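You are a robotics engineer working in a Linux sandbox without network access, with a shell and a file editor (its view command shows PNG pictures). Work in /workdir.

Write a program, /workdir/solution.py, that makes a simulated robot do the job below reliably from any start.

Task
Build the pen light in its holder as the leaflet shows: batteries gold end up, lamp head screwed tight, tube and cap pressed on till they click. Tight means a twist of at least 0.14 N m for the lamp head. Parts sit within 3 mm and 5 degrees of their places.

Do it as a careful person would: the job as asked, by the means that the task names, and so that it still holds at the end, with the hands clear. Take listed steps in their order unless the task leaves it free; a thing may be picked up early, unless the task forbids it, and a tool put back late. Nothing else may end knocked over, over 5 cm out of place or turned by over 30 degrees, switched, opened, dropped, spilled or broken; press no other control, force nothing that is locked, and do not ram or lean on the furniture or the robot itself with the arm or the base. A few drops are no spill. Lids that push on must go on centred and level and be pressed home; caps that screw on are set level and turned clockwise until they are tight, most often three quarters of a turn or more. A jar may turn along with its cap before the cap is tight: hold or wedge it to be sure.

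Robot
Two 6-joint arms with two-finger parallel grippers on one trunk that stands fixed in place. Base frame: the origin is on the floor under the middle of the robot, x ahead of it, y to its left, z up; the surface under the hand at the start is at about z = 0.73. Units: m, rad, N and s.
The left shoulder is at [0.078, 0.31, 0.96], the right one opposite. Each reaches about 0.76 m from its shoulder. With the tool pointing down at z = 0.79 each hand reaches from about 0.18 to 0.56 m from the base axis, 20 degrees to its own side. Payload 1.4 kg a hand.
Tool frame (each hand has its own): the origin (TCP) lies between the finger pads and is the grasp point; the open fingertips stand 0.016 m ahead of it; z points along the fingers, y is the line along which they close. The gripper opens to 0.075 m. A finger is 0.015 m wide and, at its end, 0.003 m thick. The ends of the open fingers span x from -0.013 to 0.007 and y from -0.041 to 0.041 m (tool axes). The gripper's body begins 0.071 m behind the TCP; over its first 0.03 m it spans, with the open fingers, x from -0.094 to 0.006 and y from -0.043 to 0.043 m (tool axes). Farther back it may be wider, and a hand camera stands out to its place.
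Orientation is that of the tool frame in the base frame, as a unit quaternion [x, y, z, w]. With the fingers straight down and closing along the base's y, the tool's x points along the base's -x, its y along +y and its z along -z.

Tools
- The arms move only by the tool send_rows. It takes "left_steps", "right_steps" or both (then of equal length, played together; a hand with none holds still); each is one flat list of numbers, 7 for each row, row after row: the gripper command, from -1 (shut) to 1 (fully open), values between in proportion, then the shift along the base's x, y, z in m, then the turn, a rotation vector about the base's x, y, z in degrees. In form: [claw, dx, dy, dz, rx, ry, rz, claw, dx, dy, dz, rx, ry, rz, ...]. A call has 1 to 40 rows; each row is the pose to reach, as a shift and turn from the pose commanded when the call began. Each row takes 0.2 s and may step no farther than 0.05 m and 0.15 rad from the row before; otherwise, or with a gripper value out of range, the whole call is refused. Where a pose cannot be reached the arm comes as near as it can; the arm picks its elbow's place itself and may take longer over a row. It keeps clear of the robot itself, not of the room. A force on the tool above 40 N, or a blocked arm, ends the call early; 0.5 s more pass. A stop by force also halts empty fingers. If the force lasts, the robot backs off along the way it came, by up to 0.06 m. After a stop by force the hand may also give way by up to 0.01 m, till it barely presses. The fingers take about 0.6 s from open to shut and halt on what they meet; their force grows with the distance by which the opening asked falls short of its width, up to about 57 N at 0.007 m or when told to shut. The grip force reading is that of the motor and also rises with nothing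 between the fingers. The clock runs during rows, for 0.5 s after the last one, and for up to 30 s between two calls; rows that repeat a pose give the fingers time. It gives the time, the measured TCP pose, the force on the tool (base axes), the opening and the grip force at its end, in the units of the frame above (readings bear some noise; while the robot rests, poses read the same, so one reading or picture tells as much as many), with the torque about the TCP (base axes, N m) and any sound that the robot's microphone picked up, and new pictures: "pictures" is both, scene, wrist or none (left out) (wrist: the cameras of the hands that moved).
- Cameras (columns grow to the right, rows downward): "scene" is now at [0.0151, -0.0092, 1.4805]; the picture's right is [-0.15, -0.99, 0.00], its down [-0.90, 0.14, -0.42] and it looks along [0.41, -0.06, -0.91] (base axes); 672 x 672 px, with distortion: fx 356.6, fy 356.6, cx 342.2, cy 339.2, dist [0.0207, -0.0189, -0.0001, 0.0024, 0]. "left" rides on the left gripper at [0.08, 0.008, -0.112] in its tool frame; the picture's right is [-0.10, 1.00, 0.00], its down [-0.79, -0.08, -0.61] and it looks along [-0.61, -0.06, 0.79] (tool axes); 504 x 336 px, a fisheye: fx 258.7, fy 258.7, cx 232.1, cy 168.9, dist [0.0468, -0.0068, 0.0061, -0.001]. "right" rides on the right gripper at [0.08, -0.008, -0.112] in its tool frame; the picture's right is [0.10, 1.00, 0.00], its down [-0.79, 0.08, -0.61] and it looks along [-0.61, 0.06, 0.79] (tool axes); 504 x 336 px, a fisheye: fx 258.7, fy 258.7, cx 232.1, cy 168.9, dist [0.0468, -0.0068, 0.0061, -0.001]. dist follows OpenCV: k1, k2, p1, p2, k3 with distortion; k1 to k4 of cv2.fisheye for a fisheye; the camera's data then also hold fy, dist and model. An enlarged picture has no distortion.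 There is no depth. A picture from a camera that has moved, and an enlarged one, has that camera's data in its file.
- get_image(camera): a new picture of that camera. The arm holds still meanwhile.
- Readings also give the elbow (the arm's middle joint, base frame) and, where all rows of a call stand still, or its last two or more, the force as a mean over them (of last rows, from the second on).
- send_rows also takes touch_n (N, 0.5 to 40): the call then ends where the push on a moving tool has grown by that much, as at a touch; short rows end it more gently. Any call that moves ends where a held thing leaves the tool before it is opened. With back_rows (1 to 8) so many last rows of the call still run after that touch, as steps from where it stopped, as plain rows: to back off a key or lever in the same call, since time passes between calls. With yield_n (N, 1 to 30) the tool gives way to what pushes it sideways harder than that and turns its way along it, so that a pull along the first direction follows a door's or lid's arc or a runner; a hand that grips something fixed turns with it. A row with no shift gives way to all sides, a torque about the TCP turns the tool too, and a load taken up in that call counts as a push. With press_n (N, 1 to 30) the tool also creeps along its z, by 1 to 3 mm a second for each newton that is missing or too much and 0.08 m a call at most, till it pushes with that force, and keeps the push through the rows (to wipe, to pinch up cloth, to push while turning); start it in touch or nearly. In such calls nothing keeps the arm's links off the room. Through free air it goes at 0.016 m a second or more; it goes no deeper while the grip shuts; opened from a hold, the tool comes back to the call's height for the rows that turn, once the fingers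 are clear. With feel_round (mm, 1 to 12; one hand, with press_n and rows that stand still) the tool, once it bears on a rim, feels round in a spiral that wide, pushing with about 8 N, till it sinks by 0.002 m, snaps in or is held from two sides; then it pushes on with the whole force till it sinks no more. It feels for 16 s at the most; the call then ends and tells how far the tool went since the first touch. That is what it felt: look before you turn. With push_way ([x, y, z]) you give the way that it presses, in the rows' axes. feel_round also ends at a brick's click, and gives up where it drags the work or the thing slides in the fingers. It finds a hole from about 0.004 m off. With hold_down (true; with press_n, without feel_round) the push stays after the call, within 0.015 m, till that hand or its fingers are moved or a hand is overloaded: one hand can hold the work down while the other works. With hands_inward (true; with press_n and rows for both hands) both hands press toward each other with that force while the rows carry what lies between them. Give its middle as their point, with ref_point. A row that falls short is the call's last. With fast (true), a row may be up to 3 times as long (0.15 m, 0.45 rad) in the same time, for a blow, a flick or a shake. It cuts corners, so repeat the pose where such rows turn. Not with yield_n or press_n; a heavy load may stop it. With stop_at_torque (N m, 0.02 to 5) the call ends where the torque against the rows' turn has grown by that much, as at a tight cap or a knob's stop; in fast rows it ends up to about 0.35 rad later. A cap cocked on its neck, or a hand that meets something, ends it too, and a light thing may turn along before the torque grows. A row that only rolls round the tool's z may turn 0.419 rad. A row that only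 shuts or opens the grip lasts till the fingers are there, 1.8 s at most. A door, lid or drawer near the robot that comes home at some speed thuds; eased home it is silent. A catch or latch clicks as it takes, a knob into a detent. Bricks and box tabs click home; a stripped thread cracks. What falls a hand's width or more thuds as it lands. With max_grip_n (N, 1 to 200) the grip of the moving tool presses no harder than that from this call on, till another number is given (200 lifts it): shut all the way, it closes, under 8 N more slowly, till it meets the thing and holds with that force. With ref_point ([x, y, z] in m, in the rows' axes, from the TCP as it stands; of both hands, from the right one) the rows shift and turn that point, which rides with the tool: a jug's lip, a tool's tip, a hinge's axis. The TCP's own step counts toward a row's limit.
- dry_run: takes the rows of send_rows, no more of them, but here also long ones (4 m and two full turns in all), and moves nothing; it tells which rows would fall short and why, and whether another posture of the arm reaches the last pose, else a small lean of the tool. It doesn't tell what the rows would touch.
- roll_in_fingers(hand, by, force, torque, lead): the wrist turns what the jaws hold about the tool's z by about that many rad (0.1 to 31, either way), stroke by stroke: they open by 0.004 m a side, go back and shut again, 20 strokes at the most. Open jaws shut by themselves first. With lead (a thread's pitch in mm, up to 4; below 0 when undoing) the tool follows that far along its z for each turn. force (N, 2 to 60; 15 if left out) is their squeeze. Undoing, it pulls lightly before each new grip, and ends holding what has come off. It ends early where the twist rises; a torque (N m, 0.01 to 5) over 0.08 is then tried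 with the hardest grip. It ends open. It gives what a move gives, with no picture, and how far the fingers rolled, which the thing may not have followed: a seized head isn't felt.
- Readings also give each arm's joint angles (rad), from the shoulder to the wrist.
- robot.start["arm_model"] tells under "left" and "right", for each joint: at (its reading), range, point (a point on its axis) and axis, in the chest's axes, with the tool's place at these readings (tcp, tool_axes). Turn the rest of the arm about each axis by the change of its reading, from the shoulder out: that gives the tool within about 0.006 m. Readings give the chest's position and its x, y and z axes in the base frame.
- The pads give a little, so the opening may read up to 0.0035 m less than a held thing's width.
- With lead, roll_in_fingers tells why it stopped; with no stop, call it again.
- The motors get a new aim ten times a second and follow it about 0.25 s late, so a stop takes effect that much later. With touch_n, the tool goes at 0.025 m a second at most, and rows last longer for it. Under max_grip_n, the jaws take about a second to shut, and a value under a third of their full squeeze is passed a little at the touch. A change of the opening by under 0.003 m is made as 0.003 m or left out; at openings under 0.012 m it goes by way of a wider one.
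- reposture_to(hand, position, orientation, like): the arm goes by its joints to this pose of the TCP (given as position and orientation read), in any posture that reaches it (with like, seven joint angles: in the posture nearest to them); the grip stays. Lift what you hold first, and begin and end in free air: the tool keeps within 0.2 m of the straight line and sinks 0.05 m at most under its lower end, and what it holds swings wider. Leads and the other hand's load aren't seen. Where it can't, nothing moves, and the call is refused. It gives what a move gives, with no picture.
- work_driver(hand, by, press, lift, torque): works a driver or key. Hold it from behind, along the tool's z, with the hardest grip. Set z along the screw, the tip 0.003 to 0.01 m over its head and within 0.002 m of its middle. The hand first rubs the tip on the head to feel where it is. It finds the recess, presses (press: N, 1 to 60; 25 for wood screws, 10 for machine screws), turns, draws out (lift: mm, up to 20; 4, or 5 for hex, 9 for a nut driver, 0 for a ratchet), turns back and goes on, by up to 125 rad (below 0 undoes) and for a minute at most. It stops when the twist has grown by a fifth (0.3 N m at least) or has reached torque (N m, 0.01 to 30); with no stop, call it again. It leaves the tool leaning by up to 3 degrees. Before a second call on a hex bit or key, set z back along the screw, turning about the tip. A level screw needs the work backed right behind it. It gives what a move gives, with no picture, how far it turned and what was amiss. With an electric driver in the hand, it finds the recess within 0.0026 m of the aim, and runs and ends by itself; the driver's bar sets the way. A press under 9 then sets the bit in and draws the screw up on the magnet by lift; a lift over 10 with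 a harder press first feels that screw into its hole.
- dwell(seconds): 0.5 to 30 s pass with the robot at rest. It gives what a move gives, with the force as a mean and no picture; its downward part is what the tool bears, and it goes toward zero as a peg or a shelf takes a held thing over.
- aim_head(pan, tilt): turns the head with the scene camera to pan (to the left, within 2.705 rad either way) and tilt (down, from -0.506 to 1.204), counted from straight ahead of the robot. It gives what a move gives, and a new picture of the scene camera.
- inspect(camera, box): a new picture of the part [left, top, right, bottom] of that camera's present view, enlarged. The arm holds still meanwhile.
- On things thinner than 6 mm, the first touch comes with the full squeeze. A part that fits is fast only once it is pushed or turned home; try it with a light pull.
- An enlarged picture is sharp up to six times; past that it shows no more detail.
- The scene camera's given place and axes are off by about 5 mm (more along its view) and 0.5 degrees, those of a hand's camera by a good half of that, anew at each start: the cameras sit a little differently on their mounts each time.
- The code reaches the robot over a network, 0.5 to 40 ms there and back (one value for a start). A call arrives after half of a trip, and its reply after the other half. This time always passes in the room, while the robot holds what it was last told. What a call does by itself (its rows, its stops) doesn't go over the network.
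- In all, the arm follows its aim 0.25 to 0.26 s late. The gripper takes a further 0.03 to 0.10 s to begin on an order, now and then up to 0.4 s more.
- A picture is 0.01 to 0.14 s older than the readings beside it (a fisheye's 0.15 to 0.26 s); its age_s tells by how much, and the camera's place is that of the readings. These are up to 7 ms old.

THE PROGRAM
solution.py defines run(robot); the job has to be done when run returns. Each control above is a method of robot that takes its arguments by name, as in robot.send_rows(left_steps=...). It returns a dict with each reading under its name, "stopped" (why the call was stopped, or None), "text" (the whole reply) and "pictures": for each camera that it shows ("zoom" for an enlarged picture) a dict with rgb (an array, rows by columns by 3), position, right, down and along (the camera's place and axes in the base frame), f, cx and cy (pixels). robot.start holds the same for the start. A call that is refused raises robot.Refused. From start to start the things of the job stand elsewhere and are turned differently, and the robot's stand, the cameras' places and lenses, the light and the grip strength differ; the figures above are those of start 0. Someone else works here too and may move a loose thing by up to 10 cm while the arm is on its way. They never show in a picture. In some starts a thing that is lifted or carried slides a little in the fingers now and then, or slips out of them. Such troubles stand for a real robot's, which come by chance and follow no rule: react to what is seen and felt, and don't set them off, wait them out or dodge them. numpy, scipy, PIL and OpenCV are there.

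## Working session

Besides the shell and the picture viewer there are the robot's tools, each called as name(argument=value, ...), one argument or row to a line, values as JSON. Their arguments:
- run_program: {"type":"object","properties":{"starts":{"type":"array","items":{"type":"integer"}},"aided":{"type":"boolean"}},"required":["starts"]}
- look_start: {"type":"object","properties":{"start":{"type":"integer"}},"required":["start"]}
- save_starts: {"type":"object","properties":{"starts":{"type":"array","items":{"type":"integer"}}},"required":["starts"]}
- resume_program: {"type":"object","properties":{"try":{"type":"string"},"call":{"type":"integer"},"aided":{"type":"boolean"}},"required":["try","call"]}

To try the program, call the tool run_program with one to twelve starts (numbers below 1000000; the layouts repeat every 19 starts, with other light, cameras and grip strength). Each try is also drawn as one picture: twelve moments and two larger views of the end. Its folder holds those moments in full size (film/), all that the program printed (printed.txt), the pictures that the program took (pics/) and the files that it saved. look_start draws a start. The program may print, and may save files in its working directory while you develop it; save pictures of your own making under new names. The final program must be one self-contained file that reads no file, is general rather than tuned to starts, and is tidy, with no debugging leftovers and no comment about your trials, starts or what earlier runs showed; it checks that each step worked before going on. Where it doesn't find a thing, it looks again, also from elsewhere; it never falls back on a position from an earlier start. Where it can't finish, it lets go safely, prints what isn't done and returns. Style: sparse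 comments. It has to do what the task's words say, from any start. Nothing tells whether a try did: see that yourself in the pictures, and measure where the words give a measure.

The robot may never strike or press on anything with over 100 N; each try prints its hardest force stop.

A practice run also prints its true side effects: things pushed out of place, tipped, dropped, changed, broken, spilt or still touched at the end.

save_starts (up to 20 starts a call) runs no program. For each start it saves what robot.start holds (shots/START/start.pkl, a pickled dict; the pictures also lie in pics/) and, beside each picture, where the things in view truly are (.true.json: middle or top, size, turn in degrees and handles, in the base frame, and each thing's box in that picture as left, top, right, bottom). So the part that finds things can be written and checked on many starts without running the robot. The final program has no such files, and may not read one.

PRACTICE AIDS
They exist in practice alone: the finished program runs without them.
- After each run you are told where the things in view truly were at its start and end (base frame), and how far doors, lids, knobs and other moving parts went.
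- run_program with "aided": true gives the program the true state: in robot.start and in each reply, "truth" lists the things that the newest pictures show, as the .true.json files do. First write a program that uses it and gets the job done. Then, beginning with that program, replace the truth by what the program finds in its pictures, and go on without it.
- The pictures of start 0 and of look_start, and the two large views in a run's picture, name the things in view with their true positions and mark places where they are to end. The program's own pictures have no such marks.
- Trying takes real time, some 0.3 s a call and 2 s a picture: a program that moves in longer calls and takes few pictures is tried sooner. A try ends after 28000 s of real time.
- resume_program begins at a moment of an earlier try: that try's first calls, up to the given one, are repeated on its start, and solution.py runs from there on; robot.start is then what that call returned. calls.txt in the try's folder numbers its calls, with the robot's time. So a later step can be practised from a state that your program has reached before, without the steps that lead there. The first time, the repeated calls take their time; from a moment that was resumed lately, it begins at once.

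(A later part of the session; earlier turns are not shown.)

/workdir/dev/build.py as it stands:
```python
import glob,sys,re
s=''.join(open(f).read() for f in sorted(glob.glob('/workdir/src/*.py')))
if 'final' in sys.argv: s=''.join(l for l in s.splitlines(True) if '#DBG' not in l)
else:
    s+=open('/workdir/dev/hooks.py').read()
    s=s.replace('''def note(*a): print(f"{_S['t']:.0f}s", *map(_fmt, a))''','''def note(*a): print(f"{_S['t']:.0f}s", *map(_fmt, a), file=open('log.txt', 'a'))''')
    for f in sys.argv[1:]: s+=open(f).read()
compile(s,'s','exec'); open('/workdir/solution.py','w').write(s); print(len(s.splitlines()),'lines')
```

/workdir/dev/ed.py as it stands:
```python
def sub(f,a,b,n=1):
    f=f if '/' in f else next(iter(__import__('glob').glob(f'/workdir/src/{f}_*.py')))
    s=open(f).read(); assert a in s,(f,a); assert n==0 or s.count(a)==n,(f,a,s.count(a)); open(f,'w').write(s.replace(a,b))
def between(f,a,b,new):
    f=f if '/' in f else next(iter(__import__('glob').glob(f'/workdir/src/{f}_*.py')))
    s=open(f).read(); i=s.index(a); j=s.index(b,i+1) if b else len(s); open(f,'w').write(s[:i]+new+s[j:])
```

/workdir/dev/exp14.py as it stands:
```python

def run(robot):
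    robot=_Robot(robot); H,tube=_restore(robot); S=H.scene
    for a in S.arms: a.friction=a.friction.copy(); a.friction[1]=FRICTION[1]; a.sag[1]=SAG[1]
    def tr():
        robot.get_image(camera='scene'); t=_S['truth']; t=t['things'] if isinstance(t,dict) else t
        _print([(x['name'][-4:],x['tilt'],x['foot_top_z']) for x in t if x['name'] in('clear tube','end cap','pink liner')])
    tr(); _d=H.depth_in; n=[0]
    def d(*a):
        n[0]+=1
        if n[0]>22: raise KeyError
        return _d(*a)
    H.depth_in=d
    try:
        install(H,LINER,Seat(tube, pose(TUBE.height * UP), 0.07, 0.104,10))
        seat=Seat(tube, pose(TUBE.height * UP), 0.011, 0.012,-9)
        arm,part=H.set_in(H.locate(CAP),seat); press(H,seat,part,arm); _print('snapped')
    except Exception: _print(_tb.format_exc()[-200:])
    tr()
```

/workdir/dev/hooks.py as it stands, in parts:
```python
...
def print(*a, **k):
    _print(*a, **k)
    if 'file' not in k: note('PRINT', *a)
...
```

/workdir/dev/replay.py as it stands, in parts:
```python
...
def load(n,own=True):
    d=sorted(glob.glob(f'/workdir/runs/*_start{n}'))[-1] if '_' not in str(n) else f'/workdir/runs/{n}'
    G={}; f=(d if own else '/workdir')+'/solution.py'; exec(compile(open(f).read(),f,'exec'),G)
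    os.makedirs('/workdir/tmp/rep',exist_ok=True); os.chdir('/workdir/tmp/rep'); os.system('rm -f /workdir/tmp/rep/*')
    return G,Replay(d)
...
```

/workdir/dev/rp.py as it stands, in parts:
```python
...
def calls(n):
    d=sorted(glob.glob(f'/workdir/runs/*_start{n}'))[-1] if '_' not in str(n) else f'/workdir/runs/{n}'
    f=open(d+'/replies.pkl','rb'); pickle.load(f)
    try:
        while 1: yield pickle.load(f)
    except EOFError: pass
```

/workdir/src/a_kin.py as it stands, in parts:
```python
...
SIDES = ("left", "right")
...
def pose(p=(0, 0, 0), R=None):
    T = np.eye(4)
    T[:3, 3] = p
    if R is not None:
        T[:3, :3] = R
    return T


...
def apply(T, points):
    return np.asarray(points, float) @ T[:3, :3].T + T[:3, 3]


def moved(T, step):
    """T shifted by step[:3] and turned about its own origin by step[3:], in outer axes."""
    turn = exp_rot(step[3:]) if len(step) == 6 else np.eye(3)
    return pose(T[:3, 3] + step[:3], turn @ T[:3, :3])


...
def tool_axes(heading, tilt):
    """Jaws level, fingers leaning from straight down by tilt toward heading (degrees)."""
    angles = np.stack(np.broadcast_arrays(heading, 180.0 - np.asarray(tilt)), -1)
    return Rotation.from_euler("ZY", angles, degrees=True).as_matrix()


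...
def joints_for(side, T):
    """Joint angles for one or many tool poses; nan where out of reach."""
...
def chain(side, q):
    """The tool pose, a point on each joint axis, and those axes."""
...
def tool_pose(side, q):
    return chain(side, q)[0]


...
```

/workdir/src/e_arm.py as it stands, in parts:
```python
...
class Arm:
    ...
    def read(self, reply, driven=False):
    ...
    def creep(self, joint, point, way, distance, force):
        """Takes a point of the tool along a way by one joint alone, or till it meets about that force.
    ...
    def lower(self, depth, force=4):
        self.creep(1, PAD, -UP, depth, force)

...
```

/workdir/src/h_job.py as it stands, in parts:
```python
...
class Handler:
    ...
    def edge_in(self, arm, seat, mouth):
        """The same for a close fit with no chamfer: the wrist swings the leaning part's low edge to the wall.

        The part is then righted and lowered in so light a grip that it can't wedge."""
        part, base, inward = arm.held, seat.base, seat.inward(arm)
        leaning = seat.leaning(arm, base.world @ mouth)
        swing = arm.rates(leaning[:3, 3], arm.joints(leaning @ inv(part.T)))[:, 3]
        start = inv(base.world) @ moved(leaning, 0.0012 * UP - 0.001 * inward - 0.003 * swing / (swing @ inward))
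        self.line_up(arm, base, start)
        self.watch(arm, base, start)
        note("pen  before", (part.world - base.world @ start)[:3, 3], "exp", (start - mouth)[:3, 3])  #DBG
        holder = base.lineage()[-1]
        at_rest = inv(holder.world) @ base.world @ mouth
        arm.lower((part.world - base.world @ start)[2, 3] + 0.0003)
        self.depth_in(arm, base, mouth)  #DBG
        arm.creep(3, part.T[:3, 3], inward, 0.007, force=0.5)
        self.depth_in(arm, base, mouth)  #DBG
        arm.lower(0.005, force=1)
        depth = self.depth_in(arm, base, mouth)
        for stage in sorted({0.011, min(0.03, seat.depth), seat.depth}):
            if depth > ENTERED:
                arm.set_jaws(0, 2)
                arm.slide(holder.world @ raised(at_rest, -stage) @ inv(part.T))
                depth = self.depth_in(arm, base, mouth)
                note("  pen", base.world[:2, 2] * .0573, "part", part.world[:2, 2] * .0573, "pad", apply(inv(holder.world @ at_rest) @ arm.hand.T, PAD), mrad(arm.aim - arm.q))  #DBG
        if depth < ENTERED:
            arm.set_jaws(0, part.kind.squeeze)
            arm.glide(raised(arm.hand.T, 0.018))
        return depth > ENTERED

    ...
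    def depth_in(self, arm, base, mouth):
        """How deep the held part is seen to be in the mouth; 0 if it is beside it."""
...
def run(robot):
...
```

resume_program(
  try="029_start5",
  call=348,
  aided=true,
)

```text
start 5: the program ran to its end; ended at 1049 s after 124 calls; force stops 0; side effects: pen cap is still touched; picture: runs/042_start5/film.png
truly, at the start (base frame, m): slim battery middle [0.558, 0.211, 0.757], turned -98.0 degrees; slim battery middle [0.552, 0.171, 0.757], turned -98.0 degrees; slim battery middle [0.547, 0.132, 0.757], turned -98.0 degrees; pink liner middle [0.506, -0.054, 0.78], turned 3.0 degrees; lamp head middle [0.534, 0.05, 0.748], turned 77.0 degrees; clear tube middle [0.617, -0.145, 0.747], turned 94.0 degrees; end cap middle [0.469, -0.107, 0.739], turned 176.0 degrees; blue liner middle [0.54, -0.28, 0.79], turned -90.0 degrees; pen light grip middle [0.585, -0.05, 0.777], turned -90.0 degrees; peg block middle [0.585, -0.28, 0.744], turned -90.0 degrees; small parcel middle [0.605, 0.42, 0.76], turned -6.0 degrees; battery block middle [0.552, 0.171, 0.739], turned -98.0 degrees
truly, at the end (base frame, m): pink liner middle [0.585, -0.05, 0.891], turned 25.0 degrees; lamp head middle [0.585, -0.05, 0.827], turned 77.0 degrees; clear tube middle [0.585, -0.05, 0.889], turned 41.0 degrees; end cap middle [0.585, -0.051, 0.942], turned 178.0 degrees; pen light grip middle [0.585, -0.05, 0.777], turned -90.0 degrees; blue liner middle [0.54, -0.28, 0.79], turned -90.0 degrees; battery block middle [0.548, 0.168, 0.739], turned -99.0 degrees; peg block middle [0.585, -0.28, 0.744], turned -90.0 degrees; leaflet middle [0.908, 0.024, 0.863], turned -103.0 degrees; small parcel middle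 [0.605, 0.42, 0.76], turned -6.0 degrees
[('iner', 0, [0.73, 0.83]), ('tube', 0, [0.833, 0.945]), (' cap', 0, [0.73, 0.749])]
snapped
[('iner', 0, [0.84, 0.941]), ('tube', 0, [0.833, 0.945]), (' cap', 1, [0.932, 0.952])]
```

```bash
cd /workdir && dev/g 5
```

```text
0s PLAN pink liner right 1.2 48 [591, -41, 875] -
894s pen before [-0.2 -0.1 3.6] exp [3.5 1.9 3.8]
896s depth -2.8 [4.2 0.3] [-9.9 -0.4]
900s depth 3.7 [-1.1 -0.3] [-7.6 -0.3]
905s depth 10.7 [-1.0 -0.2] [-6.4 -0.2]
911s depth 8.9 [-0.4 0.4] [-4.3 -0.4]
911s pen [0.1 -0.3] part [-3.7 -2.4] pad [-7.3 -1.3 80.5] [0, 31, -36, 31, 7, 0]
916s depth 9.2 [0.1 0.1] [-1.3 -0.6]
916s pen [0.8 0.5] part [-0.2 -0.7] pad [2.5 -0.3 80.6] [6, 52, -25, 34, -26, 12]
922s depth 50.4 [1.0 0.1] [2.3 0.2]
922s pen [-0.8 -0.5] part [1.3 0.6] pad [0.8 -0.6 38.0] [5, 35, -1, -6, -17, 12]
936s PLAN end cap right 0.2 48 [590, -40, 934] -
1020s pen before [0.1 0.3 0.4] exp [3.6 1.8 3.0]
1020s depth -3.4 [3.7 0.4] [9.0 0.3]
1027s depth -0.6 [-0.6 -0.1] [10.4 0.4]
1031s depth 5.9 [0.8 -0.6] [11.8 0.0]
1039s depth 9.6 [-0.4 -0.0] [0.1 -0.2]
1039s pen [0.6 0.5] part [0.7 0.4] pad [-2.7 -0.4 4.5] [5, -32, 9, -15, -12, -5]
1044s pressed 12 [-2.5 -1.6 8.7]
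1049s pressed 18 [-3.8 -2.2 7.6]
```

```bash
cd /workdir && cat > tmp/e.py <<'EOF'
exec(open('dev/ed.py').read())
sub('h','''        self.depth_in(arm, base, mouth)  #DBG
        arm.creep(3, part.T[:3, 3], inward, 0.007, force=0.5)
        self.depth_in(arm, base, mouth)  #DBG
        arm.lower(0.005, force=1)
''','''        arm.creep(3, part.T[:3, 3], inward, 0.007, force=0.5)
        arm.lower(0.0065 - self.depth_in(arm, base, mouth), force=1)
''')
sub('h','sorted({0.011, min(0.03, seat.depth), seat.depth})','np.unique(np.minimum([0.007, 0.008, 0.015, 0.03, 0.05, 1], seat.depth))')
EOF
python3 tmp/e.py && python3 dev/build.py tmp/state_*LINER.py dev/exp14.py
```

```text
1778 lines
```

resume_program(
  try="029_start5",
  call=348,
  aided=true,
)

```text
start 5: the program ran to its end; ended at 1458 s after 311 calls; force stops 0; side effects: pen grip tipped; picture: runs/043_start5/film.png
truly, at the start (base frame, m): slim battery middle [0.558, 0.211, 0.757], turned -98.0 degrees; slim battery middle [0.552, 0.171, 0.757], turned -98.0 degrees; slim battery middle [0.547, 0.132, 0.757], turned -98.0 degrees; pink liner middle [0.506, -0.054, 0.78], turned 3.0 degrees; lamp head middle [0.534, 0.05, 0.748], turned 77.0 degrees; clear tube middle [0.617, -0.145, 0.747], turned 94.0 degrees; end cap middle [0.469, -0.107, 0.739], turned 176.0 degrees; blue liner middle [0.54, -0.28, 0.79], turned -90.0 degrees; pen light grip middle [0.585, -0.05, 0.777], turned -90.0 degrees; peg block middle [0.585, -0.28, 0.744], turned -90.0 degrees; small parcel middle [0.605, 0.42, 0.76], turned -6.0 degrees; battery block middle [0.552, 0.171, 0.739], turned -98.0 degrees
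truly, at the end (base frame, m): pink liner middle [0.316, -0.326, 0.744], turned 29.0 degrees; lamp head middle [0.494, -0.058, 0.75], turned -140.0 degrees; clear tube middle [0.457, -0.009, 0.749], turned -33.0 degrees; end cap middle [0.469, -0.107, 0.739], turned 176.0 degrees; blue liner middle [0.54, -0.28, 0.79], turned -90.0 degrees; small parcel middle [0.605, 0.42, 0.76], turned -6.0 degrees; peg block middle [0.585, -0.28, 0.744], turned -90.0 degrees; battery block middle [0.548, 0.168, 0.739], turned -99.0 degrees; small parcel middle [0.625, -0.53, 0.76], turned 7.0 degrees; pen light grip middle [0.524, -0.098, 0.752], turned 38.0 degrees
[('iner', 0, [0.73, 0.83]), ('tube', 0, [0.833, 0.945]), (' cap', 0, [0.73, 0.749])]
Looking again: a pose is out of reach.
Looking again: the fingers missed the pink liner.
Looking again: the fingers missed the pink liner.
Looking again: the fingers missed the pink liner.
Looking again: the clear tube is not seen under the pink liner.
Looking again: the clear tube is not seen under the pink liner.
Looking again: the clear tube is not seen under the pink liner.
^^^^^^^^^^^^^^^^^^^^^^^^^^^^^^^^^^^^^^^^^^
  File "solution.py", line 1649, in install
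    raise Setback(f"the {kind.name} could not be fitted")
<run_path>.Setback: the pink liner could not be fitted

[('iner', 90, [0.727, 0.761]), ('tube', 92, [0.73, 0.767]), (' cap', 0, [0.73, 0.749])]
```

resume_program(
  try="029_start0",
  call=341,
  aided=true,
)

```text
start 0: the program ran to its end; ended at 1265 s after 296 calls; force stops 0; side effects: pen cap is still touched; picture: runs/044_start0/film.png
truly, at the start (base frame, m): slim battery middle [0.447, 0.026, 0.757], turned -97.0 degrees; slim battery middle [0.443, -0.014, 0.757], turned -97.0 degrees; slim battery middle [0.438, -0.054, 0.757], turned -97.0 degrees; pink liner middle [0.33, -0.195, 0.78], turned -147.0 degrees; lamp head middle [0.513, 0.167, 0.748], turned -172.0 degrees; clear tube middle [0.607, 0.007, 0.747], turned 142.0 degrees; end cap middle [0.674, -0.224, 0.739], turned -150.0 degrees; battery block middle [0.443, -0.014, 0.739], turned -97.0 degrees; pen light grip middle [0.535, -0.15, 0.777], turned -90.0 degrees; blue liner middle [0.49, -0.38, 0.79], turned -90.0 degrees; small parcel middle [0.555, 0.32, 0.76], turned -6.0 degrees; peg block middle [0.535, -0.38, 0.744], turned -90.0 degrees
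truly, at the end (base frame, m): slim battery middle [0.531, -0.158, 0.803], turned -123.0 degrees; slim battery middle [0.53, -0.144, 0.803], turned -118.0 degrees; slim battery middle [0.543, -0.149, 0.803], turned -117.0 degrees; pink liner middle [0.536, -0.15, 0.89], turned 43.0 degrees; lamp head middle [0.535, -0.15, 0.827], turned 166.0 degrees; clear tube middle [0.535, -0.15, 0.889], turned -101.0 degrees; end cap middle [0.539, -0.149, 0.953], turned -145.0 degrees; pen light grip middle [0.535, -0.15, 0.777], turned -90.0 degrees; battery block middle [0.442, -0.015, 0.739], turned -97.0 degrees; blue liner middle [0.49, -0.38, 0.79], turned -90.0 degrees; peg block middle [0.535, -0.38, 0.744], turned -90.0 degrees; small parcel middle [0.555, 0.32, 0.76], turned -6.0 degrees; leaflet middle [0.9, -0.077, 0.863], turned -88.0 degrees
[('iner', 0, [0.73, 0.83]), ('tube', 0, [0.833, 0.945]), (' cap', 0, [0.73, 0.749])]
Looking again: the pink liner doesn't go in.
epth_in(arm, base, mouth), force=1)
                       ~~~~~~~~~~~~~^^^^^^^^^^^^^^^^^^
  File "solution.py", line 1770, in d
    if n[0]>22: raise KeyError
                ^^^^^^^^^^^^^^
KeyError

[('iner', 0, [0.84, 0.94]), ('tube', 0, [0.833, 0.945]), (' cap', 10, [0.939, 0.967])]
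```

```bash
cd /workdir && dev/g 5; dev/g 0
```

```text
0s PLAN pink liner right 1.2 48 [591, -41, 875] -
903s pen before [-0.3 -0.1 3.7] exp [3.5 1.9 3.8]
910s depth 3.3 [-1.2 -0.3] [-8.0 -0.2]
915s depth 9.8 [-0.9 -0.2] [-6.8 -0.1]
921s depth 6.0 [0.4 0.6] [-3.6 -0.3]
921s pen [1.1 0.5] part [-2.1 -1.2] pad [1.4 0.3 84.6] [-3, 29, -35, 25, 15, -2]
925s depth 6.0 [0.4 0.3] [-3.7 -0.4]
925s pen [1.4 0.7] part [-1.8 -1.1] pad [2.3 0.2 84.6] [-3, 30, -37, 28, 2, -2]
928s depth 6.0 [0.5 0.3] [-3.7 -0.4]
928s pen [1.7 0.7] part [-1.6 -1.2] pad [3.2 -0.5 84.6] [1, 31, -21, 21, -2, -10]
934s depth 6.0 [0.5 1.2] [-0.8 0.6]
934s pen [1.9 0.6] part [0.9 0.8] pad [8.2 1.3 84.4] [0, 25, 27, 25, 0, -10]
940s depth 0.7 [1.6 0.9] [0.3 -1.7]
940s pen [1.8 1.0] part [2.8 -0.4] pad [10.6 -0.7 87.1] [-4, 5, 31, 41, 8, 12]
950s v15 rl iner 0.67/118 0.00/20 0.90/108 0.45/266 [-1.2 4.4 -5.9] * REJECTED
950s v16 r iner 0.59/125 0.00/20 [-0.0 -0.0] * REJECTED
950s v17 l iner 0.93/107 0.48/266 [-7.9 -1.9 -5.7] * REJECTED
1003s v21 rl iner 0.78/118 0.48/25 0.30/109 0.55/362 [-4.1 -5.9 16.8] * REJECTED
1003s v22 r iner 0.77/120 0.00/20 [-0.6 -0.4] * REJECTED
1060s PRINT Looking again: a pose is out of reach.
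1106s PLAN pink liner left 3.8 92 [594, -39, 875] -
1132s PRINT Looking again: the fingers missed the pink liner.
1144s PLAN pink liner left 3.8 92 [593, -40, 875] -
1166s PRINT Looking again: the fingers missed the pink liner.
1178s PLAN pink liner left 3.9 96 [593, -40, 875] -
1194s PRINT Looking again: the fingers missed the pink liner.
1205s PLAN pink liner right 4.3 96 [594, -40, 875] right 1.8 -88 [345, -363, 744]
1264s v41 rl iner 0.90/100 0.00/20 0.97/108 0.43/263 [-2.6 -1.0 1.1] * REJECTED
1264s v42 r iner 0.91/101 0.00/20 [0.0 0.0] * REJECTED
1264s v43 l iner 0.97/108 0.45/257 [2.5 -0.6 -0.6] * REJECTED
1264s v45 rl iner 0.89/100 0.00/20 0.97/108 0.44/257 [-3.0 -0.9 -1.8] * REJECTED
1264s v46 r iner 0.91/100 0.00/20 [0.0 0.0] * REJECTED
1264s v47 l iner 0.97/108 0.43/257 [2.4 -0.3 -0.6] * REJECTED
1264s PRINT Looking again: the clear tube is not seen under the pink liner.
1294s PLAN pink liner right 2.1 56 [593, -40, 875] -
1350s v54 rl iner 0.97/122 0.00/20 0.87/111 0.45/294 [-4.4 0.0 -1.0] * REJECTED
1350s v55 r iner 0.97/122 0.00/20 [0.0 0.0] * REJECTED
1350s v56 l iner 0.87/111 0.46/294 [2.3 -0.5 -0.8] * REJECTED
1350s v58 rl iner 0.97/122 0.00/20 0.87/111 0.46/294 [-4.4 0.0 -1.0] * REJECTED
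1350s v59 r iner 0.97/122 0.00/20 [-0.0 -0.0] * REJECTED
1350s v60 l iner 0.86/111 0.46/294 [2.3 -0.5 -0.8] * REJECTED
1350s PRINT Looking again: the clear tube is not seen under the pink liner.
1388s PLAN pink liner right 1.8 56 [594, -39, 875] -
1425s v67 rl iner 0.98/121 0.00/20 0.90/105 0.45/292 [-4.7 -0.1 -1.9] * REJECTED
1425s v68 r iner 0.98/122 0.00/20 [0.0 0.0] * REJECTED
1425s v69 l iner 0.90/105 0.45/292 [2.1 -0.3 -0.9] * REJECTED
1425s v71 rl iner 0.98/121 0.00/20 0.90/105 0.45/292 [-4.7 0.0 -1.9] * REJECTED
1425s v72 r iner 0.98/122 0.00/20 [0.0 0.0] * REJECTED
1425s v73 l iner 0.90/105 0.37/297 [2.0 -0.5 0.9] * REJECTED
1425s PRINT Looking again: the clear tube is not seen under the pink liner.
0s PLAN pink liner right 0.1 32 [539, -154, 875] -
846s pen before [-0.2 -0.3 4.0] exp [3.8 1.3 2.9]
855s depth 1.9 [-1.1 -0.2] [-7.9 -0.7]
858s depth 2.3 [-1.2 -0.2] [-7.7 -0.8]
915s pen before [0.4 -0.2 3.0] exp [3.8 1.4 2.9]
921s depth 0.8 [2.4 -0.1] [-9.7 -0.1]
923s depth 0.9 [2.4 -0.1] [-10.0 -0.1]
954s pen before [-0.5 -0.1 2.4] exp [3.8 1.3 2.9]
960s depth -1.1 [-1.3 -0.2] [-8.1 -0.2]
962s depth 1.5 [-1.6 -0.6] [-7.0 -0.4]
1018s pen before [0.1 -0.3 4.3] exp [3.8 1.3 2.9]
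1023s depth 0.5 [3.7 -0.2] [-10.1 0.3]
1026s depth 0.7 [3.8 -0.3] [-10.8 0.3]
1055s pen before [-0.4 0.4 -1.7] exp [3.8 1.3 2.9]
1059s depth 1.1 [-1.3 0.5] [-7.2 -0.1]
1063s depth 6.9 [-1.2 0.5] [-6.2 -0.2]
1069s depth 5.7 [-0.0 0.9] [-5.0 -0.2]
1069s pen [1.1 0.1] part [-3.5 -1.7] pad [0.0 1.1 81.7] [-1, 31, -36, 29, -8, 5]
1073s depth 5.7 [-0.2 0.6] [-5.1 0.1]
1073s pen [1.4] part [-3.4 -1.5] pad [1.6 0.5 81.5] [-2, 29, -31, 28, -17, 14]
1077s depth 5.6 [-0.1 0.7] [-5.0 0.1]
1077s pen [1.6] part [-3.2 -1.5] pad [3.2 0.4 81.5] [-2, 37, -19, 28, -14, 14]
1080s depth 0.4 [0.2 0.7] [-1.2 -0.1]
1080s pen [1.9] part [0.8 -0.5] pad [7.0 -0.4 86.2] [0, 52, 31, 17, -15, 13]
1086s PRINT Looking again: the pink liner doesn't go in.
1100s v40 l tube 0.85/484 0.24/196 [-2.3 -2.5 0.7] * REJECTED
1100s v41 r tube 0.77/519 0.33/196 [-3.7 -2.4 2.2] * REJECTED
1100s v42 s tube 0.91/505 0.09/171 [-2.7 -0.4 -1.6] REJECTED
1100s PLAN pink liner right 2.2 -68 [544, -151, 875] -
1147s pen before [0.3 -0.1 3.5] exp [4.1 0.1 2.5]
1158s depth -0.4 [-0.3 -0.9] [4.2 -5.7]
1160s depth 3.8 [-0.1 -1.0] [4.5 -4.9]
1164s depth 4.1 [2.0 0.0] [1.1 -0.3]
1164s pen [0.0 0.4] part [-0.4 -0.7] pad [3.4 -1.2 86.7] [7, 24, -16, 15, -22, 16]
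1168s depth 4.2 [2.0 0.1] [1.3 -0.3]
1168s pen [0.5 0.5] part [0.1 -0.8] pad [3.0 1.1 86.7] [8, 25, -21, -10, -24, 2]
1172s depth 4.1 [1.7 -0.0] [1.3 -0.5]
1172s pen [0.6 0.7] part [-0.1 -0.6] pad [2.3 1.0 86.8] [7, 29, 24, -16, -42, -17]
1176s depth 4.0 [1.4 0.1] [1.4 -0.7]
1176s pen [0.3 0.8] part [-0.5 -0.6] pad [2.2 -0.5 86.8] [4, 39, 35, -33, -82, -11]
1180s depth 50.2 [-0.2 0.7] [-0.5 1.6]
1180s pen [-0.3 0.2] part [1.3 0.5] pad [1.8 0.7 39.2] [2, 11, 16, -15, -31, 4]
1184s depth 71.8 [1.2 0.7] [-0.3 0.4]
1184s pen [-0.2 0.6] part [0.2 0.9] pad [2.2 0.2 16.9] [-8, 22, 15, -15, 22, -8]
1198s PLAN end cap right 0.2 48 [538, -152, 934] -
1260s pen before [0.0 0.2 1.6] exp [3.8 1.3 2.9]
```

```bash
cd /workdir && cat dev/cmd.py dev/rp.py; python3 -c "import mujoco" ; python3 -c "import matplotlib; print('mpl')"
```

```text
# cmd.py RUN_DIR t0 t1: commanded and read joints of each call
import sys,pickle,glob
exec(open('/workdir/src/a_kin.py').read())
d=sorted(glob.glob(f'/workdir/runs/*_start{sys.argv[1]}'))[-1]; f=open(d+'/replies.pkl','rb'); st=pickle.load(f)
def J(r,s):
    j=r[s+'_joint angles']; m=1 if s=='right' else -1; return np.array([m*j[0],j[1],j[3],j[4],m*(np.pi/2-j[5]),m*j[6]])
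I=lambda v:' '.join(f'{x*1e3:4.0f}' for x in v)
q={s:J(st,s) for s in SIDES}; aim={s:tool_pose(s,q[s]) for s in SIDES}
while 1:
    try: n,k,r=pickle.load(f)
    except EOFError: break
    for s in SIDES:
        if s+'_steps' in k:
            rows=np.reshape(k[s+'_steps'],(-1,7)); a=moved(aim[s],np.r_[rows[-1,1:4],np.radians(rows[-1,4:])]); new=J(r,s)
            if float(sys.argv[2])<=r['time']<=float(sys.argv[3]): print(f"{r['time']:.0f}",s[0],f'{len(rows):2}','moved',I(new-q[s]),'| aim-q',I(joints_for(s,a)-new),(r['stopped'] or '')[:30])
            q[s]=new; aim[s]=tool_pose(s,new) if r['stopped'] else a
import pickle,glob
def calls(n):
    d=sorted(glob.glob(f'/workdir/runs/*_start{n}'))[-1] if '_' not in str(n) else f'/workdir/runs/{n}'
    f=open(d+'/replies.pkl','rb'); pickle.load(f)
    try:
        while 1: yield pickle.load(f)
    except EOFError: passTraceback (most recent call last):
  File "<string>", line 1, in <module>
    import matplotlib; print('mpl')
    ^^^^^^^^^^^^^^^^^
ModuleNotFoundError: No module named 'matplotlib'
```

```bash
cd /workdir && cat > dev/fr.py <<'EOF'
import sys,pickle,glob
exec(open('/workdir/src/a_kin.py').read())
from scipy.optimize import least_squares
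def J(r,s):
    j=r[s+'_joint angles']; m=1 if s=='right' else -1; return np.array([m*j[0],j[1],j[3],j[4],m*(np.pi/2-j[5]),m*j[6]])
def data(d):
    f=open(d+'/replies.pkl','rb'); st=pickle.load(f); out={s:[] for s in SIDES}
    q={s:J(st,s) for s in SIDES}; aim={s:tool_pose(s,q[s]) for s in SIDES}; stops=0
    while 1:
        try: n,k,r=pickle.load(f)
        except EOFError: break
        for s in SIDES:
            if s+'_steps' in k:
                rows=np.reshape(k[s+'_steps'],(-1,7)); P=[aim[s]]+[moved(aim[s],np.r_[w[1:4],np.radians(w[4:])]) for w in rows]; A=joints_for(s,np.array(P)); new=J(r,s)
                way=np.zeros(6)
                for j in range(6):
                    v=np.diff(A[:,j]); v=v[np.abs(v)>2e-4]
                    if not len(v): continue
                    sg=np.sign(v[-1]); run=np.cumprod(np.sign(v[::-1])==sg); tot=abs((v[::-1]*run).sum())
                    if tot>0.12 or (run.all() and sg*(new-q[s])[j]>0.008): way[j]=sg
                if not r['stopped'] and 'stop_at_torque' not in k: out[s].append((r['time'],new,A[-1]-new,way,stops,new-q[s]))
                q[s]=new; aim[s]=P[-1]
                if r['stopped']:
                    stops+=1
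                    for x in SIDES: aim[x]=tool_pose(x,J(r,x))
    return out
def lever(s,q):
    T,p,a=chain(s,q); com=[(p[1]+p[2])/2,(p[2]+p[3])/2,p[4],apply(T,[-.035,0,-.11])]; m=[1.4,1.0,.8,.75]
    return np.array([sum(mi*9.8*-np.cross(a[j],c-p[j])[2] for i,(mi,c) in enumerate(zip(m,com)) if i>=min(j,4)-1) for j in range(6)])
if __name__=='__main__':
  for d in sorted(sum([glob.glob(f'/workdir/runs/{a}*') for a in sys.argv[1:]],[])):
    for s,D in data(d).items():
        o=[]
        for j in (1,2,3):
            X=np.array([(lever(s,q)[j],w[j],e[j]) for t,q,e,w,n,_ in D if w[j] and np.isfinite(e[j])])
            if len(X)<25: continue
            m=[0,7,4,.7][j]; A=np.c_[np.ones(len(X)),X[:,0]-m,X[:,1],X[:,1]*(X[:,0]-m)]
            r=least_squares(lambda p:A@p-X[:,2]*1e3,np.zeros(4),loss='cauchy',f_scale=4)
            o.append(f"n{len(X):3} s{r.x[0]:5.1f}{r.x[1]:+5.1f} f{r.x[2]:5.1f}{r.x[3]:+5.1f} e{1.48*np.median(np.abs(r.fun)):.1f}")
        if o: print(d[-6:],s[0],' | '.join(o))
  print(np.round(lever('right',joints_for('right',pose([.585,-.05,1.03],tool_axes(25,48)))),1),np.round(lever('right',joints_for('right',pose([.33,-.2,.78],tool_axes(25,0)))),1))
EOF
python3 dev/fr.py 029 028 026
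```

```text
tart14 r n 56 s -3.6 -0.5 f 20.8 +2.0 e2.3 | n 63 s -2.8 -3.6 f 16.2 -0.1 e4.6 | n 71 s  4.0 +1.3 f 17.0 +4.5 e5.1
start0 r n118 s -3.8 -0.7 f 23.1 +2.1 e4.8 | n118 s -6.4 +2.9 f 24.5 -4.9 e7.8 | n132 s -2.2 -6.4 f 14.7 +9.1 e6.9
start2 l n 58 s -3.9 -0.0 f 19.4 +2.5 e3.6 | n 59 s  3.1 -6.2 f 12.8 +3.7 e6.2 | n 60 s  1.1 +6.6 f 19.4 -4.3 e6.0
start2 r n 40 s -1.9 -0.3 f 17.0 +2.9 e7.0 | n 42 s -7.9 -2.4 f 15.2 +0.9 e7.2 | n 53 s-15.4+39.2 f 28.8-45.6 e9.2
start4 l n 31 s -3.3 +0.2 f 19.1 +1.9 e4.7 | n 32 s -7.4 +4.9 f 24.4 -7.3 e4.4 | n 31 s -2.6 -3.3 f 12.1 +1.9 e4.7
start4 r n119 s -4.7 -0.3 f 19.2 +2.0 e4.3 | n106 s  0.0 -5.0 f 14.8 +2.0 e8.9 | n103 s -1.8 -1.9 f 13.6 +3.5 e7.4
start5 r n147 s -4.4 +0.2 f 19.2 +2.5 e3.6 | n131 s -7.4 -0.4 f 13.7 +3.1 e7.6 | n133 s -0.7 -2.5 f 18.5 +2.0 e8.1
start6 l n 28 s -3.0 -1.4 f 21.3 +1.3 e2.7 | n 27 s-10.4 +9.3 f 17.0 +2.1 e2.9 | n 27 s-15.6-25.7 f 32.0+28.1 e1.5
start6 r n104 s -1.7 -0.9 f 21.7 +2.0 e4.3 | n 96 s -3.6 -1.4 f 18.3 -0.6 e7.3 | n 92 s -2.7 -5.9 f 11.5 -1.4 e5.2
start7 r n113 s -4.2 +0.1 f 19.8 +2.6 e3.1 | n116 s -0.1 -7.4 f 19.4 -1.6 e6.7 | n118 s  3.4 +0.1 f 17.6 +7.0 e7.3
[ 0.  11.3  6.   1.1  0.  -0. ] [ 0.   7.7  3.7 -0.1  0.   0. ]
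```

```bash
cd /workdir && python3 dev/cmd.py 5 914 950;  python3 dev/cmd.py 0 1063 1081; dev/t 5 915 940 | grep -o "^[0-9]*s v[0-9]*"|paste -s; python3 - <<'EOF'
from PIL import Image
ims=[Image.open(f'/workdir/runs/043_start5/v{n:03}.jpg') for n in (10,11,13,14)]
w=ims[0].height
o=Image.new('RGB',(4*380,760))
for i,m in enumerate(ims): o.paste(m.crop((w+w//4,0,w+3*w//4,w)).resize((380,760),Image.LANCZOS),(380*i,0))
o.save('/workdir/tmp/a.png')
EOF
```

```text
915 r  6 moved    0   11    0   -1    0    0 | aim-q   -2   33  -14  -27    2    1 
917 r  3 moved    0    0    0    0    0    0 | aim-q   -2   33  -14  -27    2    1 
921 r 19 moved   -2  185 -382  321    7   -2 | aim-q   -4   37  -42    6   16   -2 
923 r  3 moved    0    0    0    1    0    0 | aim-q   -4   37  -42    5   16   -2 
925 r  7 moved    0   40  -81   67   -2    0 | aim-q   -3   38  -45   10    5   -2 
927 r  3 moved    0    2   -1    1    0    0 | aim-q   -3   36  -44    9    5   -2 
928 r  5 moved   -2   17  -33   25    0    0 | aim-q   -2   39  -29    3    0  -12 
930 r  3 moved    0    0    0    0    0    0 | aim-q   -2   39  -29    3    0  -12 
934 r 11 moved    4  -17   62  -93   -2   -5 | aim-q   -3   33   19    6    1  -13 
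935 r  3 moved    0    0    0    0    0    0 | aim-q   -3   33   19    6    1  -13 
940 r 19 moved   -2 -115  287 -317    0    2 | aim-q   -5   14   24   20    9   10 
942 r  3 moved    0    0    1   -4    0    0 | aim-q   -5   14   23   24    9   10 
944 r  9 moved    2   12  -64   88   -1    0 | aim-q   -2   26  -48  -26    3    1 
945 r  3 moved    0    0  -14   12    0    0 | aim-q   -2   27  -48  -38    3    1 
946 r  3 moved    2    2  -11   -2    0    0 | aim-q   -4   25  -38  -61    3    1 
948 r  6 moved    6 -201  445 -403  -13  -28 | aim-q    5  -36  -10 -104   -9  -16 
949 r  3 moved    0  -26   -1  -46    0   -4 | aim-q    5  -25   -9  -83   -9  -12 
1063 r  6 moved    0    2    0    0    0    0 | aim-q    4   22   -7    7  -12   -1 
1065 r  3 moved    0    0    0    0   -2    0 | aim-q    4   22   -7    7  -10   -1 
1069 r 17 moved   -2  199 -337  250    5    0 | aim-q    6   29  -35   39  -21    7 
1071 r  3 moved    0    2   -3    5    0    0 | aim-q    6   27  -32   34  -21    7 
1073 r 10 moved   -1   85 -150  108   -3    0 | aim-q    6   28  -29   37  -27   15 
1075 r  3 moved    0    0    0    0    0    2 | aim-q    6   28  -29   37  -27   13 
1077 r  8 moved    0   67 -119   77    3   -4 | aim-q    5   35  -16   36  -23   16 
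1079 r  3 moved    0    0    0    2   -2    0 | aim-q    5   35  -16   34  -21   16 
1080 r  6 moved    0    1   25  -51   -1    4 | aim-q    8   50   33   25  -24   14 
915s v9	921s v10	925s v11	928s v12	934s v13	940s v14
```

View /workdir/tmp/a.png

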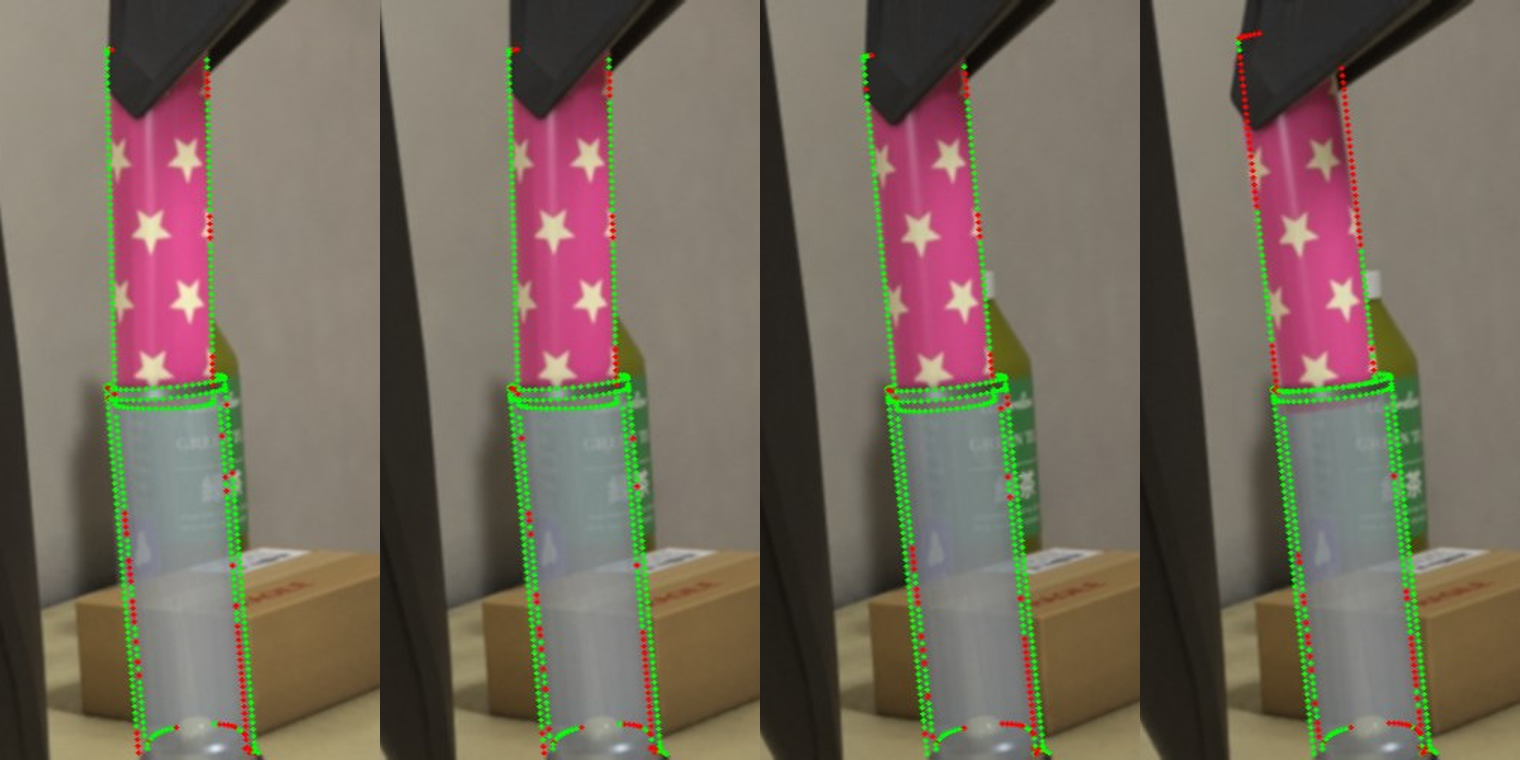

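```bash
cd /workdir && grep -B1 depth runs/042_start5/log.txt | cut -c1-16 | paste -s | cut -c1-220;  grep -B1 depth runs/044_start0/log.txt | grep -v "^--"| cut -c1-16 | tail -28| paste -s | cut -c1-520; cat > dev/mouth.py <<'EOF'
import sys
from PIL import Image
import numpy as np
A=sys.argv[1:]; o=Image.new('RGB',(300*min(len(A),5),330*((len(A)+4)//5)))
for i,a in enumerate(A):
    r,n=a.split(':'); m=Image.open(__import__('glob').glob(f'/workdir/runs/{r}*')[0]+f'/v{int(n):03}.jpg'); w=m.height
    o.paste(m.crop((int(1.5*w-.15*w),int(.3*w),int(1.5*w+.15*w),int(.63*w))).resize((300,330),Image.LANCZOS),(300*(i%5),330*(i//5)))
o.save('/workdir/tmp/a.png')
EOF
python3 dev/mouth.py 043:8 043:9 043:10 042:9 042:10 042:11 042:12 044:31 044:32 044:35
```

```text
896s    v8 rl in	896s depth -2.8m	900s    v9 rl in	900s depth 3.7mm	905s    v10 rl i	905s depth 10.7m	911s    v11 rl i	911s depth 8.9mm	--	916s    v12 rl i	916s depth 9.2mm	--	922s    v13 rl i	922s depth 50.4m	--	1020s  
1059s    v34 rl 	1059s depth 1.1m	1063s    v35 rl 	1063s depth 6.9m	1069s    v36 rl 	1069s depth 5.7m	1073s    v37 rl 	1073s depth 5.7m	1077s    v38 rl 	1077s depth 5.6m	1080s    v39 rl 	1080s depth 0.4m	1158s    v50 rl 	1158s depth -0.4	1160s    v51 rl 	1160s depth 3.8m	1164s    v52 rl 	1164s depth 4.1m	1168s    v53 rl 	1168s depth 4.2m	1172s    v54 rl 	1172s depth 4.1m	1176s    v55 rl 	1176s depth 4.0m	1180s    v56 rl 	1180s depth 50.2	1184s    v57 rl 	1184s depth 71.8
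```

View /workdir/tmp/a.png

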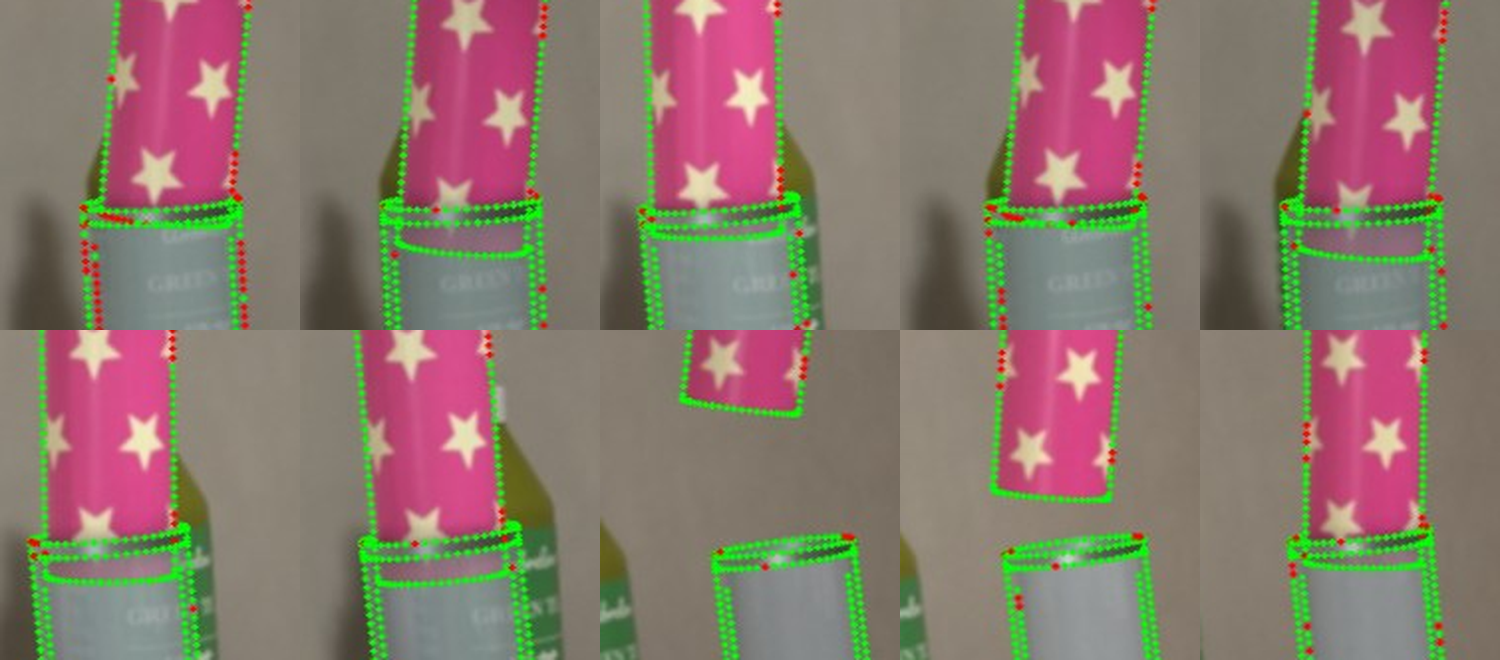

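```bash
cd /workdir && cat > tmp/t.py <<'EOF'
import sys; sys.path.insert(0,'dev')
from rp import calls
import numpy as np
for run,a,b in (('042_start5',894,925),('043_start5',903,950),('044_start0',1055,1084)):
    p0=None
    for n,k,r in calls(run):
        if n=='send_rows' and a<=r['time']<=b:
            rows=np.reshape(k['right_steps'],(-1,7)); p=np.array(r['right_position']); p0=p if p0 is None else p0
            if len(rows)>3: print(f"{r['time']:.0f} {len(rows):2} cmd",np.round(rows[-1,1:4]*1e3),'read',np.round((p-p0)*1e3),'F',r['right_ft_force'],r['right_width'],r['right_grasp_force'],r['stopped'] or '')
            p0=p
    print()
EOF
python3 tmp/t.py | sed 's/  */ /g; s/\. / /g; s/\.\]/]/g'
```

```text
894 6 cmd [ 1 0 -4] read [0 0 0] F [-1.8, -0.9, 0.5] 0.0275 13.1 
896 6 cmd [ 1 0 -4] read [ 1 1 -4] F [-1.5, -1.1, 0.0] 0.0275 13.0 
899 6 cmd [-6 -3 -9] read [-2 -1 -4] F [-2.6, -1.3, -0.4] 0.0275 12.2 
900 6 cmd [-2 -1 -2] read [-2 -1 -2] F [-2.5, 0.2, 0.0] 0.0275 12.6 
903 6 cmd [5 2 0] read [ 0 0 -4] F [-1.4, -0.6, 0.1] 0.0275 13.8 
905 6 cmd [ 0 0 -2] read [ 0 0 -3] F [-1.8, -0.9, -0.8] 0.0275 13.1 
911 19 cmd [14 8 4] read [17 7 2] F [-4.4, -2.4, -3.2] 0.0275 5.4 
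916 10 cmd [ 8 4 -19] read [ 8 6 -1] F [-6.4, -2.4, 0.4] 0.0278 5.6 
922 18 cmd [ -1 -0 -35] read [ -1 -3 -43] F [-0.1, -0.1, 1.7] 0.0275 3.2 
924 4 cmd [-1 -0 25] read [-0 -0 2] F [-1.1, 0.0, -0.7] 0.0275 3.7 

905 6 cmd [ 1 0 -4] read [0 0 0] F [-2.1, -0.4, 0.1] 0.0272 13.0 
907 6 cmd [ 1 0 -4] read [ 1 1 -6] F [-2.8, -1.3, -1.1] 0.0272 12.8 
909 6 cmd [-6 -3 -9] read [-2 -1 -3] F [-2.1, -0.5, -0.6] 0.0272 12.6 
910 6 cmd [-3 -1 -3] read [-1 -1 -2] F [-1.3, -1.0, -0.3] 0.0272 13.2 
913 6 cmd [6 3 4] read [ 0 -0 -0] F [-0.5, -0.7, 0.9] 0.0272 13.5 
915 6 cmd [ 0 0 -3] read [ 1 0 -6] F [-1.4, -0.9, 0.1] 0.0272 13.5 
921 19 cmd [14 8 7] read [16 8 5] F [-4.7, -2.1, -1.5] 0.0275 5.6 
925 7 cmd [ 2 -1 -1] read [ 2 1 -0] F [-3.6, -1.9, -3.3] 0.0275 5.4 
928 5 cmd [ 1 -1 -7] read [ 1 1 -1] F [-5.1, -1.6, -1.9] 0.0275 5.4 
934 11 cmd [ -1 1 -17] read [ 6 5 -1] F [-1.9, 0.0, 4.6] 0.0278 4.3 
940 19 cmd [-1 -1 4] read [ 4 1 -0] F [3.2, 1.2, 5.6] 0.0278 4.8 
944 9 cmd [13 8 38] read [-4 0 5] F [-4.7, -2.0, -3.6] 0.0275 8.5 
948 6 cmd [-33 -13 25] read [-24 -11 -8] F [3.3, 1.8, -0.7] 0.0275 9.1 

1055 6 cmd [ 0 0 -1] read [0 0 0] F [-2.0, -1.4, -1.3] 0.0269 13.8 
1057 6 cmd [-7 -2 -7] read [-2 1 -2] F [-1.2, -1.9, -0.2] 0.0269 13.2 
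1059 6 cmd [-2 -1 -1] read [-2 -1 -2] F [-1.9, -0.8, -1.4] 0.0269 13.2 
1062 6 cmd [ 5 2 -2] read [ 1 -1 -4] F [-1.9, -0.6, -0.2] 0.0269 13.3 
1063 6 cmd [ 0 0 -2] read [ 0 -0 -1] F [-2.1, 0.0, -0.1] 0.0269 13.6 
1069 17 cmd [16 5 3] read [18 6 1] F [-4.6, -1.5, -2.8] 0.0271 6.0 
1073 10 cmd [ 4 -0 -2] read [ 5 1 -0] F [-5.0, -1.8, -3.4] 0.0271 5.9 
1077 8 cmd [ 3 2 -8] read [4 1 0] F [-5.2, -2.3, -2.1] 0.0271 5.7 
1080 6 cmd [ 3 2 -27] read [ 8 3 -4] F [-2.8, -1.6, 4.9] 0.0271 5.9 
```

```bash
cd /workdir && ls runs/043_start5 | grep -v "^v[0-9]" | paste -s; cat > tmp/t.py <<'EOF'
import sys,re,glob; sys.path.insert(0,'dev')
from rp import calls
import numpy as np
for run in sorted(glob.glob('runs/03[6-9]*')+glob.glob('runs/04[0-4]*')):
    run=run[5:]; D={int(l.split('s')[0]):l.split()[2][:-2] for l in open(f'runs/{run}/log.txt') if ' depth ' in l}; o={}
    for n,k,r in calls(run):
        t=r.get('truth'); t=t['things'] if isinstance(t,dict) else t
        if not t: continue
        x={y['name']:y for y in t}; T=round(r.get('time',0) or r['truth']['time_s'])
        if 'pink liner' in x and 'clear tube' in x and T in D: o[T]=f"{D[T]}:{x['pink liner']['yaw']:.0f}/{x['clear tube']['yaw']:.0f}"
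    print(run,*list(o.values())[:20])
EOF
python3 tmp/t.py
```

```text
calls.txt	film	film.png	log.txt	pics	printed.txt	replies.pkl	solution.pyTraceback (most recent call last):
  File "/workdir/tmp/t.py", line 9, in <module>
    x={y['name']:y for y in t}; T=round(r.get('time',0) or r['truth']['time_s'])
                                                           ~~~~~~~~~~^^^^^^^^^^
TypeError: list indices must be integers or slices, not str
```

```bash
cd /workdir && sed -i "s/T=round(r.get('time',0) or r\['truth'\]\['time_s'\])/pass/; s/        t=r.get('truth');/        T=round(r['time']) if 'time' in r else globals().get('T'); t=r.get('truth');/" tmp/t.py && python3 tmp/t.py
```

```text
036_start7 -0.9:-21/-161 0.6:-20/-161 6.0:-20/-161 13.3:-20/-161 71.8:-20/-161 4.2:-14/-161
037_start5 -0.5:-2/40 2.6:-2/40 6.9:-2/41 7.5:-1/41 98.7:20/41 -0.4:20/41 9.0:20/41
038_start0 -0.7:155/-100 -0.1:155/-100 5.8:155/-100 9.4:155/-99 36.4:153/-99 -0.5:152/-99 0.6:152/-99 10.2:152/-99 10.6:153/-99 90.3:130/-99 10.4:130/-99
039_start5 7.4:-2/40 0.5:-1/41 0.2:-1/41 0.5:-1/41 72.0:6/41 -0.5:14/41 -0.3:14/41 -0.4:14/41 -0.1:13/41 -0.1:13/41
040_start5 0.1:-1/40 0.0:-1/40 0.4:-1/41 -0.1:0/41 -0.1:0/41 0.2:0/41 -0.5:0/41 0.1:0/41 0.4:0/41 -1.6:-1/41 -0.7:-1/41 0.5:-1/41 -0.4:1/43 -0.4:1/43
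041_start5 -1.5:-1/40 0.8:-1/41 6.1:-1/41 -3.4:-3/41 0.1:-3/41 6.9:-3/41 -5.8:-5/41 -2.8:-5/41 -2.7:-5/41 -0.5:-4/41 0.1:-4/41 0.5:-4/41 -2.5:-3/41 -0.1:-3/41 2.1:-3/41 -0.6:-3/41 2.0:-3/41 7.9:-3/41 -2.8:-2/41 -0.6:-2/41
042_start5 -2.8:-2/40 3.7:-2/40 10.7:-2/41 8.9:-2/41 9.2:-2/41 50.4:1/41 -3.4:25/41 -0.6:24/41 5.9:24/41 9.6:25/41
043_start5 3.3:-2/40 9.8:-2/40 6.0:-1/41 6.0:-1/41 6.0:-1/41 6.0:-1/41 0.7:-1/41
044_start0 1.9:154/-100 2.3:154/-100 0.8:154/-100 0.9:154/-100 -1.1:156/-100 1.5:156/-99 0.5:157/-99 0.7:157/-100 1.1:157/-99 6.9:157/-99 5.7:156/-100 5.7:156/-101 5.6:155/-101 0.4:155/-101 -0.4:39/-101 3.8:39/-101 4.1:39/-101 4.2:38/-101 4.1:38/-101 4.0:39/-101
```

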